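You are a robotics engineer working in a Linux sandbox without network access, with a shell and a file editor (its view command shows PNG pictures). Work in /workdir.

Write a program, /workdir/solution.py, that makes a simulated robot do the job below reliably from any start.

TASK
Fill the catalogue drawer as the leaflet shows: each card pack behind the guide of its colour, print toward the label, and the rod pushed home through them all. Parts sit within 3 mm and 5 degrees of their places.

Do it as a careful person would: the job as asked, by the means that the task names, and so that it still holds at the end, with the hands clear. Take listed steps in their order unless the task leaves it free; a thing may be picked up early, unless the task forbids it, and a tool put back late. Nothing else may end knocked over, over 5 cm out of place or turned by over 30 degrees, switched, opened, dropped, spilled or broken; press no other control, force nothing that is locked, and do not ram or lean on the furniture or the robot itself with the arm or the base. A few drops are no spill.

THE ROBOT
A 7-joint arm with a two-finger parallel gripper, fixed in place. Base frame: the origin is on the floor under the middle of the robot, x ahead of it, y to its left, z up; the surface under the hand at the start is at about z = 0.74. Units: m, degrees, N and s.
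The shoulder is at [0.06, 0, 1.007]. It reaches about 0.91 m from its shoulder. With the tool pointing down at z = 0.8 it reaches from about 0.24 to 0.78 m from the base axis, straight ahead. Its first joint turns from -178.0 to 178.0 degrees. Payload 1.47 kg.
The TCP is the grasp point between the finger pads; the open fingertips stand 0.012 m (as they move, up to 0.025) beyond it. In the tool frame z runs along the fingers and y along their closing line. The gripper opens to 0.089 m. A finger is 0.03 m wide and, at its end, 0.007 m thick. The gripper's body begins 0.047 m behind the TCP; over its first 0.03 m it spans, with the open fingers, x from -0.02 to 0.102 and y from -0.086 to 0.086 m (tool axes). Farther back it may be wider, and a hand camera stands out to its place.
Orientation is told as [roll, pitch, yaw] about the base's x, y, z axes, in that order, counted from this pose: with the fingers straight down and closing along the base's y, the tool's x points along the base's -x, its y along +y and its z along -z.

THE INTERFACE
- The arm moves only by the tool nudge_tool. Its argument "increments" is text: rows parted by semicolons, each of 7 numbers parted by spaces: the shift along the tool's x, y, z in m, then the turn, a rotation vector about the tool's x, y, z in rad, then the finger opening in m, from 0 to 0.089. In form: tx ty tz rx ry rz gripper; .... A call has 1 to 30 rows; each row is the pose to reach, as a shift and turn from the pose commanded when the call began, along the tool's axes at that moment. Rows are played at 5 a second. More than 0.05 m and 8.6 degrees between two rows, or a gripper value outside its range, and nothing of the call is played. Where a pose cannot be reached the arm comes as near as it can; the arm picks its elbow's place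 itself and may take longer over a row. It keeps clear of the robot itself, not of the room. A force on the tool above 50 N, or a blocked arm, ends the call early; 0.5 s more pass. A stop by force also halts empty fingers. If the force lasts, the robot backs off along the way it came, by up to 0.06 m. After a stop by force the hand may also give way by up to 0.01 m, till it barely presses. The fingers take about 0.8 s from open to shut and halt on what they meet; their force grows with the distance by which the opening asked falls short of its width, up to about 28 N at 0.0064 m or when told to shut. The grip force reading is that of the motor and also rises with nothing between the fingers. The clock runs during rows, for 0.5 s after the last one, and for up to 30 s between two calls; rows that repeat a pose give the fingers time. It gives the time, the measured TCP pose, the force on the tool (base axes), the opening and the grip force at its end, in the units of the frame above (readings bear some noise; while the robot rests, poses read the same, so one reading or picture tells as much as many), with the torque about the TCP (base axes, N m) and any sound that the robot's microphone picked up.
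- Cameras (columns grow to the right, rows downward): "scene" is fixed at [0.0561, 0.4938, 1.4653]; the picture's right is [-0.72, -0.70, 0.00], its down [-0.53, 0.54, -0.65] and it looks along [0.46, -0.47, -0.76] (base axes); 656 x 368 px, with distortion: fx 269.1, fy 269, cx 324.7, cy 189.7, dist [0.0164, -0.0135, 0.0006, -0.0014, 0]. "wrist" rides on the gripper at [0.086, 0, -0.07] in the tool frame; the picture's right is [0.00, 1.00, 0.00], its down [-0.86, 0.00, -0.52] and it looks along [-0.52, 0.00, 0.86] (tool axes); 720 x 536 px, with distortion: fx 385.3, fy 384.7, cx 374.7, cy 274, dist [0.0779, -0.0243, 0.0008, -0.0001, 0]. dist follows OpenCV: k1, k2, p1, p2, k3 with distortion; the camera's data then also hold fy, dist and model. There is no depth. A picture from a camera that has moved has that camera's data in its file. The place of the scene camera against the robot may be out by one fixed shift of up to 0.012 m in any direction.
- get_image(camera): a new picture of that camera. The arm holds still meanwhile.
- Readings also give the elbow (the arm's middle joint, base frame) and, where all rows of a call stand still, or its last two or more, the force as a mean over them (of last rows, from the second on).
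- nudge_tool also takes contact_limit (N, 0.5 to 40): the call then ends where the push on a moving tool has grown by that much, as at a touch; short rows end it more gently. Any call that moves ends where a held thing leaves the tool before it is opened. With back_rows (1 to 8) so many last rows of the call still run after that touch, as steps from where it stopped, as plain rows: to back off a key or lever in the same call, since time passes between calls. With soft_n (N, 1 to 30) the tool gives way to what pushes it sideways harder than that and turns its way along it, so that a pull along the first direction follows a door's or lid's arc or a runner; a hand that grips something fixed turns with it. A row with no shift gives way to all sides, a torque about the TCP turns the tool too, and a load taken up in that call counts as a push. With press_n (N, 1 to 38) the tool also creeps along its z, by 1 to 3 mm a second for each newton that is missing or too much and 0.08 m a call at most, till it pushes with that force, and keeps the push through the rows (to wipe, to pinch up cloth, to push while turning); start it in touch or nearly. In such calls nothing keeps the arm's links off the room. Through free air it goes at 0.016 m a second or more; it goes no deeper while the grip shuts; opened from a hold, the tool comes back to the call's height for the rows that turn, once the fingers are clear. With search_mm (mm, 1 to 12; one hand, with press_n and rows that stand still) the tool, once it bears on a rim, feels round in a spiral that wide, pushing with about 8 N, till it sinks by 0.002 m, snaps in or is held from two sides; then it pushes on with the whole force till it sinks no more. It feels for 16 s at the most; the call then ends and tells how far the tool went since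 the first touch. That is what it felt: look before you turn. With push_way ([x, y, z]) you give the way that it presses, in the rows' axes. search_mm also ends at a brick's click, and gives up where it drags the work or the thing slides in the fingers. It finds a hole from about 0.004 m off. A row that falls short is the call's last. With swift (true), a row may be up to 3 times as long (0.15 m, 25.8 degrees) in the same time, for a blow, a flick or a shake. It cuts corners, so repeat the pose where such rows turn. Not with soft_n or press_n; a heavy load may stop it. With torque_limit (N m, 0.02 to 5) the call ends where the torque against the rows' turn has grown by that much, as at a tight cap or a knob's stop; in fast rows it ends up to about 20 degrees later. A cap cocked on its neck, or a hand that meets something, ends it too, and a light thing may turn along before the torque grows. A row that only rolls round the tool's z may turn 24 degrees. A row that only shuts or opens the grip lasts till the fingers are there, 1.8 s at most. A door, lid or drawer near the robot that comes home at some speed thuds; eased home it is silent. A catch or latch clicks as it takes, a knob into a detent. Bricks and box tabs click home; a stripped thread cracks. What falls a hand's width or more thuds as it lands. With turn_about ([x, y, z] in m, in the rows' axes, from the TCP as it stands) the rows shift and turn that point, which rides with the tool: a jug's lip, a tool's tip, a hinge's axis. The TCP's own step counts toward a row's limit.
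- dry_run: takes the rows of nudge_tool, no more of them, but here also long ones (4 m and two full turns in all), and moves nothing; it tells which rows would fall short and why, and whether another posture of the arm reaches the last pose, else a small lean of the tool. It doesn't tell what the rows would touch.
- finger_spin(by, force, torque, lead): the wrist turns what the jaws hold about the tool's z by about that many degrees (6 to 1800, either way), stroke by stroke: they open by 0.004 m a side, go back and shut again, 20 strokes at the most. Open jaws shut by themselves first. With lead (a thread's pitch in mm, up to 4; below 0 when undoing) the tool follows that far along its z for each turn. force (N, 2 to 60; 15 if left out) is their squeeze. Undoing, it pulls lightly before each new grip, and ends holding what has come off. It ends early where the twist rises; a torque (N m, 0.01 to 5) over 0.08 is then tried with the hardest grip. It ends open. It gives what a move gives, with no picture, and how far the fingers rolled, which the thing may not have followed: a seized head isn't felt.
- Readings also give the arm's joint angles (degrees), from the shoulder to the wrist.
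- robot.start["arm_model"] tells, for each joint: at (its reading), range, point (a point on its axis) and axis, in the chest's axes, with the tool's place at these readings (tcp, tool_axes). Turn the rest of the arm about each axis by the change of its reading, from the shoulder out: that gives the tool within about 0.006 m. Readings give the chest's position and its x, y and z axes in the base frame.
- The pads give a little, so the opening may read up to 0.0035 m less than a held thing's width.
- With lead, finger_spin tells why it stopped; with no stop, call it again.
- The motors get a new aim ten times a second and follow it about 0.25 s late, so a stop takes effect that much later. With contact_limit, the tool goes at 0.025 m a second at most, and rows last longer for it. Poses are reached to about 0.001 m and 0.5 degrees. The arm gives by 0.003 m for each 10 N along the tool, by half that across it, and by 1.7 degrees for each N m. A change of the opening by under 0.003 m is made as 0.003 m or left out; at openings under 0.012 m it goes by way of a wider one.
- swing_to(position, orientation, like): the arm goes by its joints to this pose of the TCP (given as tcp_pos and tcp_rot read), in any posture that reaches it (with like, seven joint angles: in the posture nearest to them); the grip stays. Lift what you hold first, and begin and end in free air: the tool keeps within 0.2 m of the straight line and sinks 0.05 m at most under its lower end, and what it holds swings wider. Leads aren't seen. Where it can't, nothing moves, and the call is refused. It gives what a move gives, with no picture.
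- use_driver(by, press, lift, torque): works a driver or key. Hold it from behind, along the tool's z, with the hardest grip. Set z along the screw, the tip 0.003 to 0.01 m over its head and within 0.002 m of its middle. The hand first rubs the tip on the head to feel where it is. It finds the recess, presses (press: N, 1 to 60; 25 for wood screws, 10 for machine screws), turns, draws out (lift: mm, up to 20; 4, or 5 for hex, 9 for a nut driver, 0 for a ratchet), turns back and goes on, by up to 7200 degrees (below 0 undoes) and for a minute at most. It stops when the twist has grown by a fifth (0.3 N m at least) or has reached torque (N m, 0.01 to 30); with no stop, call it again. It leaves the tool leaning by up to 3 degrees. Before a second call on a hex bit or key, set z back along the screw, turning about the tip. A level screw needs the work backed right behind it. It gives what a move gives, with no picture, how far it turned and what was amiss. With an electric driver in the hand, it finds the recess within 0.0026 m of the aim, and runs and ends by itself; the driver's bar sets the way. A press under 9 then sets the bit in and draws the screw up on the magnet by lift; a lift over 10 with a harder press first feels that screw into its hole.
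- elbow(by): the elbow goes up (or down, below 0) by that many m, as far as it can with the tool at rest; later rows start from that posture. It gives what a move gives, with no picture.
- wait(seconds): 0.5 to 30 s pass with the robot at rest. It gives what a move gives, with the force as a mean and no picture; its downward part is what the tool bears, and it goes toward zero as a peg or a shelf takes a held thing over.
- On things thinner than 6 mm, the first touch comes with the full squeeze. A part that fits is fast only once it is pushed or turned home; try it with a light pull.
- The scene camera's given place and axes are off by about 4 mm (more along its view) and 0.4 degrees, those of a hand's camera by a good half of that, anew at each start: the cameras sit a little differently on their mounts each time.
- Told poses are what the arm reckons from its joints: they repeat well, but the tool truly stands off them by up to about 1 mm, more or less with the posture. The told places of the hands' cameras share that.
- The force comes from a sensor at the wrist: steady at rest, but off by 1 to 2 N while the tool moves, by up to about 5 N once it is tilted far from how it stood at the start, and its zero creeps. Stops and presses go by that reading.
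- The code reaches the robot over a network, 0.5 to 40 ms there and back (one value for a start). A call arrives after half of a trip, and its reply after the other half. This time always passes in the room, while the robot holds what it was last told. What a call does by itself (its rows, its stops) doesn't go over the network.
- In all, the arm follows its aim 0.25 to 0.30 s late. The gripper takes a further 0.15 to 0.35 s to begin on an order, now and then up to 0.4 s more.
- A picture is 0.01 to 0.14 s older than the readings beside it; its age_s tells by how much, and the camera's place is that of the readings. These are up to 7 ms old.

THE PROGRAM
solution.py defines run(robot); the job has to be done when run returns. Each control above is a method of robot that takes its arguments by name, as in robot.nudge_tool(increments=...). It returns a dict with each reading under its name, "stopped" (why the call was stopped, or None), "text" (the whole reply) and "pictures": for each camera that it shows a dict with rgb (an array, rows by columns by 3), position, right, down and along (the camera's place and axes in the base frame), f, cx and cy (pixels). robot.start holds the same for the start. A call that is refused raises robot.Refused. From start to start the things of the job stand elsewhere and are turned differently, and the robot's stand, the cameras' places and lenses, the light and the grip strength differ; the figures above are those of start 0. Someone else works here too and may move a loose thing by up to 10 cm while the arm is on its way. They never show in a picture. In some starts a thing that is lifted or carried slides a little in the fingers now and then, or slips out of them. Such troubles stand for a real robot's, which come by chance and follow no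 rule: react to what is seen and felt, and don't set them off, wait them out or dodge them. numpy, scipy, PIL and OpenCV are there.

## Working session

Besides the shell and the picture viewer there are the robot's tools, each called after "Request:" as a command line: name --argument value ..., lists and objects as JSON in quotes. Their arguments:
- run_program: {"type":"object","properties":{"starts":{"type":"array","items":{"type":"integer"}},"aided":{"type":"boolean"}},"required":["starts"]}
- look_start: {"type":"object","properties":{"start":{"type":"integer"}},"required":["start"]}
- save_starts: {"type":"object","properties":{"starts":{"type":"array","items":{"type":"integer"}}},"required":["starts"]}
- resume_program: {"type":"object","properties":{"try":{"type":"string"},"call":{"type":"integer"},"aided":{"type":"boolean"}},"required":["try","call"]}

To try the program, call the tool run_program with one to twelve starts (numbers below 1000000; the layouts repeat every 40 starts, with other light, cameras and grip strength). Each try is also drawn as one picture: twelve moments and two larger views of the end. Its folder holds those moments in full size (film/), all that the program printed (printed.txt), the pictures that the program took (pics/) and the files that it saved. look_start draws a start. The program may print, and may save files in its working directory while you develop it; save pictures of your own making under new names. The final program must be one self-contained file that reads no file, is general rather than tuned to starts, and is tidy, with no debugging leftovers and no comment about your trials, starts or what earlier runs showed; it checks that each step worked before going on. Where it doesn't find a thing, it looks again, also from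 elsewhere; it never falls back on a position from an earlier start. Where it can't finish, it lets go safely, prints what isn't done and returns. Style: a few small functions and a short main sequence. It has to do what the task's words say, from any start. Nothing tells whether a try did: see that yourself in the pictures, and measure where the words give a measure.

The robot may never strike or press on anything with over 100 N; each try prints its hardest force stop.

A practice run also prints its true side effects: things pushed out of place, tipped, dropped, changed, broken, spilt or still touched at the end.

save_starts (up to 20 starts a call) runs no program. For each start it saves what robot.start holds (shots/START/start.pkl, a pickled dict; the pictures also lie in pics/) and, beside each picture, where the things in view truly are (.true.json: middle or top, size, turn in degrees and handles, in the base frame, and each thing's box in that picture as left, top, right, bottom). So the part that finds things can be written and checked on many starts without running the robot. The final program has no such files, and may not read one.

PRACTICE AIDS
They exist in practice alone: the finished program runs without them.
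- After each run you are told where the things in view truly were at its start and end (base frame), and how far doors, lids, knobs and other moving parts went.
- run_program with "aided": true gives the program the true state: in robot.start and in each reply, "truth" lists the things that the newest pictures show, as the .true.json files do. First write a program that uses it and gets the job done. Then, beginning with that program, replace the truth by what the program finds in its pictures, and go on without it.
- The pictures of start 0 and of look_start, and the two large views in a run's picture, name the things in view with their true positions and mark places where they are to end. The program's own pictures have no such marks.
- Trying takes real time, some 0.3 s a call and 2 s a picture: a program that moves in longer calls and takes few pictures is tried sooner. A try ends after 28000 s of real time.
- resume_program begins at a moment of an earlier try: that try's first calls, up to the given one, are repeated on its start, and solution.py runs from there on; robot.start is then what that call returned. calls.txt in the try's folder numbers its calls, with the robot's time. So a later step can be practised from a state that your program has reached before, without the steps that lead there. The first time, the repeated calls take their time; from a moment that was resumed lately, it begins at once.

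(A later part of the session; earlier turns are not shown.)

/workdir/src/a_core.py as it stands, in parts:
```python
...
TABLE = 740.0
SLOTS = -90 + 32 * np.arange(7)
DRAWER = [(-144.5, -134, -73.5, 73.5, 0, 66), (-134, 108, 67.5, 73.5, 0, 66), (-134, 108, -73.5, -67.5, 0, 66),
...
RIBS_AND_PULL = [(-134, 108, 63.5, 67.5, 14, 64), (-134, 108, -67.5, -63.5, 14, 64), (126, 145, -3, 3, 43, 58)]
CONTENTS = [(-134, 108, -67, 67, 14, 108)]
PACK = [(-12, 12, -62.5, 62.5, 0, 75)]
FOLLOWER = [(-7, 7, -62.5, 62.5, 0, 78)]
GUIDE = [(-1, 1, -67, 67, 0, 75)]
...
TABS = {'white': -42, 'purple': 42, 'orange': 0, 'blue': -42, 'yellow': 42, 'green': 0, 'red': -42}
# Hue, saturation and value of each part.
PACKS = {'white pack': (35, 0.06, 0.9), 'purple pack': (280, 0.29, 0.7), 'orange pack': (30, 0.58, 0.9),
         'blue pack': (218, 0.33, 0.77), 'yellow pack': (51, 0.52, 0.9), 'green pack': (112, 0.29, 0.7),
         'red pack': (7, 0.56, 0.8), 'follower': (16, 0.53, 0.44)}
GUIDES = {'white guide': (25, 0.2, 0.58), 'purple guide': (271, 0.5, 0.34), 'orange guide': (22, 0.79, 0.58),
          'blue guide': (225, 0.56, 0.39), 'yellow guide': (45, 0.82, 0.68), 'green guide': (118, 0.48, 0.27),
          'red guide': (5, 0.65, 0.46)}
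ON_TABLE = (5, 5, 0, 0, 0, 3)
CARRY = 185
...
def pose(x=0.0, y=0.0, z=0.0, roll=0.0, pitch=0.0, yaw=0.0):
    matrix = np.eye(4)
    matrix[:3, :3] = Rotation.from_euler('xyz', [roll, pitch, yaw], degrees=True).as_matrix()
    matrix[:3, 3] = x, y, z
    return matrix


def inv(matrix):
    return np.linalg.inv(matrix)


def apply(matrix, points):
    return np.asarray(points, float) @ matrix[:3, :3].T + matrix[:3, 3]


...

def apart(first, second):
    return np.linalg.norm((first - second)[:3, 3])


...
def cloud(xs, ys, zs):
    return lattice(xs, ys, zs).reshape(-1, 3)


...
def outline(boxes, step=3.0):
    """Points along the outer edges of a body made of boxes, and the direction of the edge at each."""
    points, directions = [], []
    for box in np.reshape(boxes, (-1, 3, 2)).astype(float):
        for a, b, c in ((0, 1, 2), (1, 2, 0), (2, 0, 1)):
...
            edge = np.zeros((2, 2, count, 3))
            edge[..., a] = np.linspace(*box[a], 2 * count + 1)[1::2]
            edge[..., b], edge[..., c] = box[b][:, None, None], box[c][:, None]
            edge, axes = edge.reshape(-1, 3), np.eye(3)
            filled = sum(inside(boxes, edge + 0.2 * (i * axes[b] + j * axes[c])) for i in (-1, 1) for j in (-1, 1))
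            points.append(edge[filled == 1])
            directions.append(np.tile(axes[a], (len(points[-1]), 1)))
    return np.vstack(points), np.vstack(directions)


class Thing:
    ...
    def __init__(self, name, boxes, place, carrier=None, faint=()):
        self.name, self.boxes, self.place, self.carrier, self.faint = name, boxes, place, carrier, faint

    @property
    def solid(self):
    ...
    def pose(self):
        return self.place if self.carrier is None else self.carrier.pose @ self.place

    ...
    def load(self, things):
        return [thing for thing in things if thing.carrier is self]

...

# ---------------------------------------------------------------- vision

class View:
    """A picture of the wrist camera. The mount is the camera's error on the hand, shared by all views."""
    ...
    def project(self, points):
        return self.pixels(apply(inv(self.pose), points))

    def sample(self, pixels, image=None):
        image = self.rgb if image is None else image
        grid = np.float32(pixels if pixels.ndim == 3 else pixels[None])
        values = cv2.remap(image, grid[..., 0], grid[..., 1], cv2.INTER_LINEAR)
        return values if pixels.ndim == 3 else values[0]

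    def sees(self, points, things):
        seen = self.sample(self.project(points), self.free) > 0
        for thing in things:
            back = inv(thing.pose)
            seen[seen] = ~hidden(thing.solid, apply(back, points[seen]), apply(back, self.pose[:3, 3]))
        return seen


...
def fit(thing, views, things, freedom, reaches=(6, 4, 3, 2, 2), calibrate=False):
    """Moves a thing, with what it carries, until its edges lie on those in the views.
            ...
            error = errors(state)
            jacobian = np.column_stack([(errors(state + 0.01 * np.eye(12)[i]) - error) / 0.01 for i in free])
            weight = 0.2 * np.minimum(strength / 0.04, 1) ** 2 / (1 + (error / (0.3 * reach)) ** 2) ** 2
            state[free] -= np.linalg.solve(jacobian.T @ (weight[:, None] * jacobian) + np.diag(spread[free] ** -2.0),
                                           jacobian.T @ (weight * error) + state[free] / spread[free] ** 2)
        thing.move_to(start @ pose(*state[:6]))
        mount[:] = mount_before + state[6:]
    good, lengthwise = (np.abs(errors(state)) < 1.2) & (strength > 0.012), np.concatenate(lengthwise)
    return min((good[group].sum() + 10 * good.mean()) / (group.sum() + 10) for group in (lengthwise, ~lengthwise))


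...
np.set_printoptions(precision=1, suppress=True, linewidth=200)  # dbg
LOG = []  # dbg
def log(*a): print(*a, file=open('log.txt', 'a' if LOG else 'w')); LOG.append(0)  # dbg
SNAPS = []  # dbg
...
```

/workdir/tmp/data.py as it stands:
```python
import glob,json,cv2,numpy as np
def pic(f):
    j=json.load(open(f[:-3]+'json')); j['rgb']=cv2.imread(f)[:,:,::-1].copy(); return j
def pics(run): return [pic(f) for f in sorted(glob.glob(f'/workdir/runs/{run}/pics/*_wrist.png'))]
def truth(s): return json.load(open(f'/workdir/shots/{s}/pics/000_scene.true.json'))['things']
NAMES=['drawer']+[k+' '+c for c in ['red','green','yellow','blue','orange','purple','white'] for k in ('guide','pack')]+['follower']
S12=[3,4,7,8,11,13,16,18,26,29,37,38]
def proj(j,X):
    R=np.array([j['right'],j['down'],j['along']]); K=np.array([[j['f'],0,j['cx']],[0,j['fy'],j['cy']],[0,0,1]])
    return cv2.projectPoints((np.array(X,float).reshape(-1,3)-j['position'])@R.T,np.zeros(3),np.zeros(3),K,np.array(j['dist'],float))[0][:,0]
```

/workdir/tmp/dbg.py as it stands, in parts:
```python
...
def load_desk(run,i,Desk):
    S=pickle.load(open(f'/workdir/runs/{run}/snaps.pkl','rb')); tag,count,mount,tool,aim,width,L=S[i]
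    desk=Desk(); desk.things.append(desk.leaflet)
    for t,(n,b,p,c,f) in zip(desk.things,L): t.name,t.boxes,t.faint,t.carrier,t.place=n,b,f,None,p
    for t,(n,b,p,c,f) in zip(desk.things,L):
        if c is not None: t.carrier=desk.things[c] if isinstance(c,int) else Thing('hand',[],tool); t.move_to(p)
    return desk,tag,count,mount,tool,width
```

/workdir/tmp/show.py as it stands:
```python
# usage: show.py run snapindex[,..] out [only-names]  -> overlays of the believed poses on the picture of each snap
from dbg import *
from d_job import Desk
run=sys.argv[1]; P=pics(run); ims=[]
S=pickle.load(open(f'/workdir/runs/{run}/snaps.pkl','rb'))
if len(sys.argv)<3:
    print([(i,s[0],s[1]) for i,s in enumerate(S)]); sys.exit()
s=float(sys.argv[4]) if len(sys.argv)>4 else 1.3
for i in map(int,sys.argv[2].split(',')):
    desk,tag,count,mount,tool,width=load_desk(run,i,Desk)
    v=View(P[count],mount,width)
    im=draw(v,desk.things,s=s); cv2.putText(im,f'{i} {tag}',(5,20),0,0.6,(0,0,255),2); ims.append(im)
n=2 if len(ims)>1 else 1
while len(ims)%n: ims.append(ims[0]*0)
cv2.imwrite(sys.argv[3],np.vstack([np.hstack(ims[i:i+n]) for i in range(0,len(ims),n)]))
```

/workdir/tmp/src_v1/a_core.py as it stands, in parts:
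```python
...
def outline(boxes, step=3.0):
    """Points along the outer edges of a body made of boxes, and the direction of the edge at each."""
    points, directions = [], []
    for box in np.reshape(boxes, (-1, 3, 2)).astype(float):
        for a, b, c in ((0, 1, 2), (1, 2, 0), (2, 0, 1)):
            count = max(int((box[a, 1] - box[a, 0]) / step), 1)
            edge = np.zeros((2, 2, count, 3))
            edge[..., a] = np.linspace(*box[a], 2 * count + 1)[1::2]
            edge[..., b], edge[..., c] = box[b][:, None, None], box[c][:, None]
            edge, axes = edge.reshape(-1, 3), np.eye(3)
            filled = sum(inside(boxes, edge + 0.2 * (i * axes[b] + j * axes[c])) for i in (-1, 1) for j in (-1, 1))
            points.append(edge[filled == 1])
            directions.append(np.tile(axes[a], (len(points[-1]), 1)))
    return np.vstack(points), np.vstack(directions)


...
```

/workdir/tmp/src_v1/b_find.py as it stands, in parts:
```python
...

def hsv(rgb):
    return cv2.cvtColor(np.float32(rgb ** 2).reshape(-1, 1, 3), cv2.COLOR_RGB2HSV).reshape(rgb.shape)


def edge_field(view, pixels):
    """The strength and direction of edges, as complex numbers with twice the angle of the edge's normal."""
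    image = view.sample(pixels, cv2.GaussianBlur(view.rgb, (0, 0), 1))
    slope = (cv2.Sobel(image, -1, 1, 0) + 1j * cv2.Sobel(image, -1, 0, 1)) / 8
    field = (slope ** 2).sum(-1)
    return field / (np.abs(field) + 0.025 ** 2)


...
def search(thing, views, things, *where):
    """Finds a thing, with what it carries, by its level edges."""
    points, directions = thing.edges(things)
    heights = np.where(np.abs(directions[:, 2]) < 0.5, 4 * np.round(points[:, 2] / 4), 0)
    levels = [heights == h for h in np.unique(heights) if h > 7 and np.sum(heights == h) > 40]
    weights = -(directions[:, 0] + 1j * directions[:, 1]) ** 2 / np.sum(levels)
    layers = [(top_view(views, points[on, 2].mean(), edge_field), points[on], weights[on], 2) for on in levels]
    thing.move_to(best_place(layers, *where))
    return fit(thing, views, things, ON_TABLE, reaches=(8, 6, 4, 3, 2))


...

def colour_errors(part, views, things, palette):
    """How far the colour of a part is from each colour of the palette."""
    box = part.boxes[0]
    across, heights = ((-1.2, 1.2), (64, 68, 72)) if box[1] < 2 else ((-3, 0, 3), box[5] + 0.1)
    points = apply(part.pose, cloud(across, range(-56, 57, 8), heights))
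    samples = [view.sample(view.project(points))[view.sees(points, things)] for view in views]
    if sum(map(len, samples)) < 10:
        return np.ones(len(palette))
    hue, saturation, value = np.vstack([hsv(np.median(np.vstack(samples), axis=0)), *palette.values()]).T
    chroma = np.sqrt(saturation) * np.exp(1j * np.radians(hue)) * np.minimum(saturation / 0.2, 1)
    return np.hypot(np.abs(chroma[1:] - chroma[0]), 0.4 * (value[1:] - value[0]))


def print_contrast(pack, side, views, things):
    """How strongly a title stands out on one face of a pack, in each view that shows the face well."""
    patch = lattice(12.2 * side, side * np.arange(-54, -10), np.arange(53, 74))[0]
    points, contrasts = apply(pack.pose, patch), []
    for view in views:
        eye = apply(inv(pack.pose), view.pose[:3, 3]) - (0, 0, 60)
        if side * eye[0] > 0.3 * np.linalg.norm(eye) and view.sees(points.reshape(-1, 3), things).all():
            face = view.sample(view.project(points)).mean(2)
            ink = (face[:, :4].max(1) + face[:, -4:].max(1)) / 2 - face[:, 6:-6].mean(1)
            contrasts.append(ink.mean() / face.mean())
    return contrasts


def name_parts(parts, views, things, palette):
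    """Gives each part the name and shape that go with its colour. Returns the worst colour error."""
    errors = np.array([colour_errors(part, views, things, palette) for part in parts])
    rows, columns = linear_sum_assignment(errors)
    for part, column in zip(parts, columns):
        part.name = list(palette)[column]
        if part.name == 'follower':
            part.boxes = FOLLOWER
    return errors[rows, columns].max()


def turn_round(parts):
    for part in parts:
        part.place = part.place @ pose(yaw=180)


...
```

```bash
cd /workdir
cp -r src tmp/src_v1
python - <<'EOF'
import re
p='/workdir/src/a_core.py'; s=open(p).read()
s=s.replace('''DRAWER = [(-144.5, -134, -73.5, 73.5, 0, 66), (-134, 108, 67.5, 73.5, 0, 66), (-134, 108, -73.5, -67.5, 0, 66),
          (108, 126, -78, 78, 0, 94), (-134, 108, -67.5, 67.5, 0, 14)]
''','''SLOTS = -90 + 32 * np.arange(7)
DRAWER = [(-144.5, -134, -73.5, 73.5, 0, 66), (-134, 108, 67.5, 73.5, 0, 66), (-134, 108, -73.5, -67.5, 0, 66),
          (108, 126, -78, 78, 0, 94), (-134, 108, -67.5, 67.5, 0, 14),
          *((x - 1.3, x + 1.3, y - 0.15, y + 0.15, 18, 54) for x in SLOTS for y in (-63.3, 63.3))]
''')
s=s.replace('''CONTENTS = [(-134, 108, -67, 67, 14, 108)]
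SLOTS = -90 + 32 * np.arange(7)
''','''CONTENTS = [(-134, 108, -67, 67, 14, 108)]
''')
s=s.replace("count = max(int((box[a, 1] - box[a, 0]) / step), 1)","count = int((box[a, 1] - box[a, 0]) / step)")
s=s.replace('''np.set_printoptions(precision=1''','''

def best_fit(thing, views, things, freedom, shifts, reaches=(6, 4, 3, 2, 2)):
    """The best of several fits, each begun with another shift, as edges that lie close together can be mixed up."""
    start, fits = thing.place, []
    for shift in shifts:
        thing.place = start @ shift
        fits.append((fit(thing, views, things, freedom, reaches), thing.place))
    quality, thing.place = max(fits, key=lambda result: result[0])
    return quality
np.set_printoptions(precision=1''')
s=s.replace('''# ---------------------------------------------------------------- vision
''','''# ---------------------------------------------------------------- vision
''')
open(p,'w').write(s)
EOF
cd tmp; cat > z4.py <<'EOF'
from dbg import *
from d_job import *
import glob,os,time
sh=[pose(x,y) for x,y in ((0,0),(0,5),(0,-5),(5,0),(-5,0))]
for run,idx in (('018_start106',range(1,12)),('018_start96',range(1,16)),('018_start84',range(2,52,5))):
    P=pics(run)
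    for i in idx:
        try: desk,tag,count,mount,tool,width=load_desk(run,i,Desk)
        except IndexError: break
        d=desk.drawer; d.boxes=DRAWER; v=View(P[count],mount,width); p0=d.place
        things=[t for t in desk.things if not ('106' in run and t.name=='follower' and t.carrier is d)]
        out=[]; t0=time.time()
        for s in sh:
            d.place=p0@s; q=fit(d,[v],things,ON_TABLE); e=inv(p0)@d.place
            out.append(f'{q:.2f}({e[0,3]:+.1f},{e[1,3]:+.1f})')
        print(run[4:],i,tag[:9],*out,round(time.time()-t0,1))
EOF
python z4.py
```

```text
start106 1 again 0.49(-0.0,-0.0) 0.25(+0.1,+4.9) 0.89(-0.0,-6.0) 0.35(+3.1,+0.0) 0.33(-4.4,-0.0) 0.4
start106 2 follower 0.54(+0.4,+0.3) 0.38(+0.4,+5.6) 0.89(+0.1,-5.9) 0.36(+3.9,+0.6) 0.54(-6.2,-0.3) 0.2
start106 3 follower 0.33(-0.3,-0.1) 0.26(-0.2,+5.9) 0.83(-0.4,-5.8) 0.20(+5.1,-0.1) 0.46(-5.1,-0.1) 0.3
start106 4 caught 0.35(-0.3,-0.7) 0.15(+0.2,+4.3) 0.81(+0.3,-5.8) 0.18(+4.5,+0.9) 0.40(-4.1,-0.4) 0.2
start106 5 follower 0.40(-1.4,-0.2) 0.24(+0.0,+5.8) 0.85(-0.2,-5.8) 0.19(+4.7,-0.2) 0.45(-5.1,-0.2) 0.3
start106 6 caught 0.22(-0.0,-0.3) 0.14(-0.1,+4.2) 0.83(-0.1,-5.9) 0.19(+4.7,+0.5) 0.39(-4.6,-0.2) 0.2
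start106 7 follower 0.41(-1.5,-0.1) 0.21(+0.0,+5.9) 0.79(-0.4,-5.6) 0.22(+5.3,-0.0) 0.47(-5.1,-0.1) 0.3
start106 8 caught 0.30(-0.0,+0.2) 0.20(+0.1,+5.3) 0.88(-0.0,-5.6) 0.09(+5.1,+0.4) 0.40(-5.3,+0.4) 0.2
start106 9 follower 0.43(-1.8,+0.0) 0.24(-0.4,+6.0) 0.80(-0.6,-5.6) 0.20(+5.1,+0.0) 0.46(-5.3,+0.0) 0.3
start106 10 again 0.47(+0.0,-0.2) 0.19(+0.0,+6.3) 0.79(-0.0,-5.9) 0.34(+4.2,-0.0) 0.38(-3.7,-0.0) 0.4
start106 11 again 0.85(-0.2,-0.1) 0.44(-0.1,+5.9) 0.56(-0.0,-5.8) 0.85(-0.2,-0.1) 0.85(-0.2,-0.1) 0.4
start96 1 again 0.47(-0.0,+0.3) 0.26(-0.0,+2.5) 0.83(-0.0,-5.5) 0.35(+4.2,+0.4) 0.30(-4.1,+0.3) 0.4
start96 2 again 0.44(-0.1,-0.0) 0.25(-0.0,+4.4) 0.86(-0.1,-5.8) 0.35(+4.0,+0.1) 0.31(-4.1,-0.1) 0.4
start96 3 again 0.84(-0.1,+0.0) 0.60(-0.1,+4.6) 0.41(-0.0,-4.9) 0.84(-0.1,+0.0) 0.83(-0.1,+0.0) 0.3
start96 4 again 0.33(-0.0,-0.5) 0.28(+0.0,+3.0) 0.83(-0.1,-4.9) 0.33(+4.9,+0.2) 0.28(-4.0,+0.8) 0.4
start96 5 follower 0.49(+0.4,-1.0) 0.40(+1.0,+6.6) 0.74(+1.1,-5.0) 0.25(+4.3,+0.8) 0.23(-5.4,+0.4) 0.2
start96 6 follower 0.47(-0.6,-0.2) 0.26(+0.1,+4.5) 0.90(-0.4,-4.4) 0.26(+4.7,+0.5) 0.53(-4.5,+0.2) 0.3
start96 7 caught 0.32(-0.4,+0.4) 0.24(-0.3,+5.4) 0.73(+0.3,-4.9) 0.22(+6.3,+0.5) 0.41(-4.4,+0.4) 0.2
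start96 8 follower 0.44(+0.0,-0.1) 0.28(+0.1,+5.6) 0.90(-0.6,-5.6) 0.29(+5.6,-0.0) 0.50(-5.4,+0.2) 0.3
start96 9 follower 0.58(-0.1,-0.0) 0.27(-0.0,+3.8) 0.82(-0.6,-5.6) 0.23(+4.3,-0.0) 0.37(-3.9,-0.0) 0.4
start96 10 white gui 0.00(-0.0,+0.0) 0.00(+0.0,+5.0) 0.00(-0.0,-5.0) 0.00(+5.0,+0.0) 0.00(-5.0,+0.0) 0.1
start96 11 white gui 0.54(-0.3,-0.1) 0.36(-0.3,+5.0) 0.85(-0.5,-5.9) 0.33(+5.2,-0.1) 0.41(-5.1,-0.1) 0.3
start96 12 caught 0.38(+0.2,+0.1) 0.26(+0.3,+4.4) 0.81(+0.2,-5.5) 0.11(+5.2,+0.7) 0.26(-4.8,+0.0) 0.3
start96 13 white gui 0.48(+0.3,-0.1) 0.37(+0.3,+5.1) 0.87(+0.1,-5.9) 0.28(+5.8,-0.1) 0.45(-4.3,-0.1) 0.3
start96 14 white gui 0.61(+0.1,-0.0) 0.26(+0.1,+4.0) 0.81(+0.1,-5.4) 0.23(+3.0,-0.0) 0.28(-3.5,-0.0) 0.4
start96 15 white pac 0.00(+0.0,+0.0) 0.00(+0.0,+5.0) 0.00(+0.0,-5.0) 0.00(+5.0,+0.0) 0.00(-5.0,+0.0) 0.1
start84 2 follower 0.90(-0.1,-0.2) 0.25(-0.5,+3.6) 0.56(-0.0,-3.7) 0.27(+2.2,-0.1) 0.30(-3.0,-0.2) 0.2
start84 7 white gui 0.74(-0.1,-0.1) 0.43(+0.1,+5.4) 0.33(+0.1,-4.5) 0.30(+3.2,-0.1) 0.36(-2.9,-0.0) 0.4
start84 12 purple gu 0.76(+0.1,-0.3) 0.50(+0.4,+5.3) 0.36(+0.5,-4.7) 0.47(+2.4,-0.2) 0.36(-2.7,-0.2) 0.5
start84 17 orange gu 1.00(-0.6,+0.0) 0.35(-0.6,+5.1) 0.35(-0.6,-4.8) 0.75(+2.6,+1.1) 0.43(-3.7,-0.6) 0.1
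start84 22 orange pa 0.76(-0.1,-0.3) 0.65(+0.0,+5.0) 0.38(+0.1,-5.9) 0.26(+5.0,-0.1) 0.28(-4.9,+0.0) 0.5
start84 27 blue pack 0.68(-0.3,-0.2) 0.40(-0.2,+5.7) 0.38(-0.2,-5.2) 0.25(+4.6,-0.2) 0.27(-4.5,+0.2) 0.5
start84 32 yellow pa 0.97(-0.4,-0.4) 0.00(+0.0,+5.0) 0.17(-0.5,-5.5) 0.97(+6.1,-0.4) 0.73(-4.8,-0.4) 0.1
start84 37 green gui 0.66(+0.0,-0.0) 0.32(+0.3,+5.7) 0.42(+0.0,-3.8) 0.29(+4.8,+0.0) 0.35(-4.4,-0.0) 0.7
start84 42 red guide 0.64(+0.2,-0.4) 0.35(+0.3,+5.5) 0.27(+0.2,-4.6) 0.34(+5.1,-0.4) 0.37(-4.8,-0.4) 0.7
start84 47 rod 0.61(-0.3,+0.1) 0.38(-0.4,+3.7) 0.45(+0.4,-4.3) 0.27(+4.7,+0.1) 0.32(-4.8,+0.2) 0.3
```

```bash
cd /workdir/tmp; cat > z5.py <<'EOF'
# measured top colours of all parts, per run
from dbg import *
from d_job import *
import glob,os
R={}
for run in sorted(glob.glob('/workdir/runs/01[78]_start*')):
    run=os.path.basename(run)
    if not os.path.exists(f'/workdir/runs/{run}/snaps.pkl'): continue
    P=pics(run); desk,tag,count,mount,tool,width=load_desk(run,0,Desk)
    views=[View(p,mount) for p in P[max(1,count-14):count+1]]; C={}
    for part in desk.things:
        if part.carrier in desk.stands:
            box=part.boxes[0]
            across, heights = ((-1.2, 1.2), (64, 68, 72)) if box[1] < 2 else ((-3, 0, 3), box[5] + 0.1)
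            points = apply(part.pose, cloud(across, range(-56, 57, 8), heights))
            C[part.name]=np.median(np.vstack([v.sample(v.project(points))[v.sees(points, desk.things)] for v in views]),0)
    R[run]=C
pickle.dump(R,open('colours.pkl','wb'))
for pal in (PACKS,GUIDES):
    A=np.array([[C[n] for n in pal] for C in R.values()]); m=A.mean(0)
    B=A*(m.mean(0)/A.mean(1))[:,None]; m=B.mean(0)
    print({n:tuple(int(round(100*x)) for x in c) for n,c in zip(pal,m)})
    E=np.linalg.norm(B[:,:,None]-m[None,None],axis=3)
    print('own',np.einsum('rii->ri',E).max(0),'other',(E+9*np.eye(len(pal))).min((0,2)))
EOF
python z5.py
```

```text
{'white pack': (95, 94, 92), 'purple pack': (80, 71, 85), 'orange pack': (96, 80, 61), 'blue pack': (72, 79, 89), 'yellow pack': (95, 90, 64), 'green pack': (74, 84, 71), 'red pack': (91, 65, 60), 'follower': (66, 51, 45)}
own [0.03 0.03 0.03 0.02 0.03 0.03 0.02 0.02] other [0.25 0.11 0.09 0.11 0.09 0.18 0.14 0.31]
{'white guide': (73, 68, 64), 'purple guide': (52, 43, 57), 'orange guide': (75, 55, 35), 'blue guide': (39, 45, 59), 'yellow guide': (81, 72, 37), 'green guide': (39, 52, 39), 'red guide': (64, 39, 37)}
own [0.06 0.07 0.05 0.03 0.13 0.06 0.04] other [0.27 0.11 0.16 0.11 0.12 0.2  0.17]
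```

```bash
cd /workdir; python - <<'EOF'
p='/workdir/src/a_core.py'; s=open(p).read()
a=s.index("# Hue, saturation and value"); b=s.index("ON_TABLE =")
s=s[:a]+'''# The red, green and blue of each part, up to the light's strength and cast.
PACKS = {'white pack': (95, 94, 92), 'purple pack': (80, 71, 85), 'orange pack': (96, 80, 61),
         'blue pack': (72, 79, 89), 'yellow pack': (95, 90, 64), 'green pack': (74, 84, 71),
         'red pack': (91, 65, 60), 'follower': (66, 51, 45)}
GUIDES = {'white guide': (73, 68, 64), 'purple guide': (52, 43, 57), 'orange guide': (75, 55, 35),
          'blue guide': (39, 45, 59), 'yellow guide': (81, 72, 37), 'green guide': (39, 52, 39),
          'red guide': (64, 39, 37)}
'''+s[b:]
s=s.replace('''    return min((good[group].sum() + 10 * good.mean()) / (group.sum() + 10) for group in (lengthwise, ~lengthwise))
''','''    share = min((good[group].sum() + 10 * good.mean()) / (group.sum() + 10) for group in (lengthwise, ~lengthwise))
    return share * min(len(good) / 60, 1)
''')
s=s.replace('''        self.name, self.boxes, self.place, self.carrier, self.faint = name, boxes, place, carrier, faint
''','''        self.name, self.boxes, self.place, self.carrier, self.faint = name, boxes, place, carrier, faint
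        self.colour = None
''')
s=s.replace('''def best_fit(thing, views, things, freedom, shifts, reaches=(6, 4, 3, 2, 2)):
    """The best of several fits, each begun with another shift, as edges that lie close together can be mixed up."""
    start, fits = thing.place, []
    for shift in shifts:
        thing.place = start @ shift
        fits.append((fit(thing, views, things, freedom, reaches), thing.place))
    quality, thing.place = max(fits, key=lambda result: result[0])
    return quality
''','''def best_fit(thing, views, things, freedom=ON_TABLE, shifts=((0,), (0, 5), (0, -5), (5,), (-5,)), **options):
    """The best of several fits, each begun with another shift, as edges that lie close together can be mixed up."""
    start, fits = thing.place, []
    for shift in shifts:
        thing.place = start @ pose(*shift)
        fits.append((fit(thing, views, things, freedom, **options), thing.place))
        if fits[-1][0] > 0.85:
            break
    quality, thing.place = max(fits, key=lambda result: result[0] + 0.03 * (result is fits[0]))
    return quality
''')
s=s.replace('''def apart(first, second):''','''def angles_of(matrix):
    return Rotation.from_matrix(matrix[:3, :3]).as_euler('xyz', degrees=True)


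def apart(first, second):''')
open(p,'w').write(s)

p='/workdir/src/b_find.py'; s=open(p).read()
a=s.index("def hsv("); b=s.index("def edge_field")
s=s[:a]+s[b:]
s=s.replace('''    return fit(thing, views, things, ON_TABLE, reaches=(8, 6, 4, 3, 2))
''','''    fit(thing, views, things, ON_TABLE, reaches=(8, 6, 4))
    return best_fit(thing, views, things)
''')
a=s.index("def colour_errors("); b=s.index("def print_contrast")
s=s[:a]+'''def colour_of(part, views, things):
    box = part.boxes[0]
    across, heights = ((-1.2, 1.2), (64, 68, 72)) if box[1] < 2 else ((-3, 0, 3), box[5] + 0.1)
    points = apply(part.pose, cloud(across, range(-56, 57, 8), heights))
    samples = [view.sample(view.project(points))[view.sees(points, things)] for view in views]
    return np.median(np.vstack([np.ones(3), *samples]), axis=0)


'''+s[b:]
a=s.index("def name_parts("); b=s.index("def turn_round")
s=s[:a]+'''def name_parts(parts, views, things, palette):
    """Gives each part the name and shape that go with its colour. Returns the worst colour error."""
    colours = [colour_of(part, views, things) for part in parts]
    ratios = np.log(colours)[:, None] - np.log(list(palette.values()))
    ratios -= ratios.mean((0, 1))
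    errors = np.linalg.norm(ratios - 0.7 * ratios.mean(2, keepdims=True), axis=2)
    rows, columns = linear_sum_assignment(errors)
    for part, colour, column in zip(parts, colours, columns):
        part.name, part.colour = list(palette)[column], colour
        if part.name == 'follower':
            part.boxes = FOLLOWER
    return errors[rows, columns].max()


'''+s[b:]
open(p,'w').write(s)
EOF
cd tmp; cat > z6.py <<'EOF'
from dbg import *
from d_job import *
R=pickle.load(open('colours.pkl','rb'))
for pal in (PACKS,GUIDES):
    own=[];oth=[]
    for run,C in R.items():
        ratios=np.log([C[n] for n in pal])[:,None]-np.log(list(pal.values())); ratios-=ratios.mean((0,1))
        E=np.linalg.norm(ratios-0.7*ratios.mean(2,keepdims=True),axis=2); own.append(np.diag(E)); oth.append((E+9*np.eye(len(pal))).min(1))
    print(np.max(own,0),np.min(oth,0))
EOF
python z6.py
```

```text
[0.01 0.02 0.02 0.02 0.02 0.02 0.01 0.02] [0.15 0.15 0.08 0.14 0.09 0.15 0.15 0.15]
[0.03 0.07 0.11 0.07 0.12 0.05 0.04] [0.27 0.22 0.17 0.23 0.13 0.32 0.26]
```

```bash
cd /workdir/tmp; python show.py 018_start118 | tr ')' '\n' | tail -10 | tr '\n' ' '; python show.py 018_start118 13,14,15,16,17,18 o1.png 1.0
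```

```text
, (12, 'purple guide', 27 , (13, 'purple pack', 28 , (14, 'dropped', 28 , (15, 'purple pack', 30 , (16, 'purple pack', 31 , (17, 'caught', 32 , (18, 'purple pack', 33 , (19, 'purple pack', 34 , (20, 'failed', 34 ] 
```

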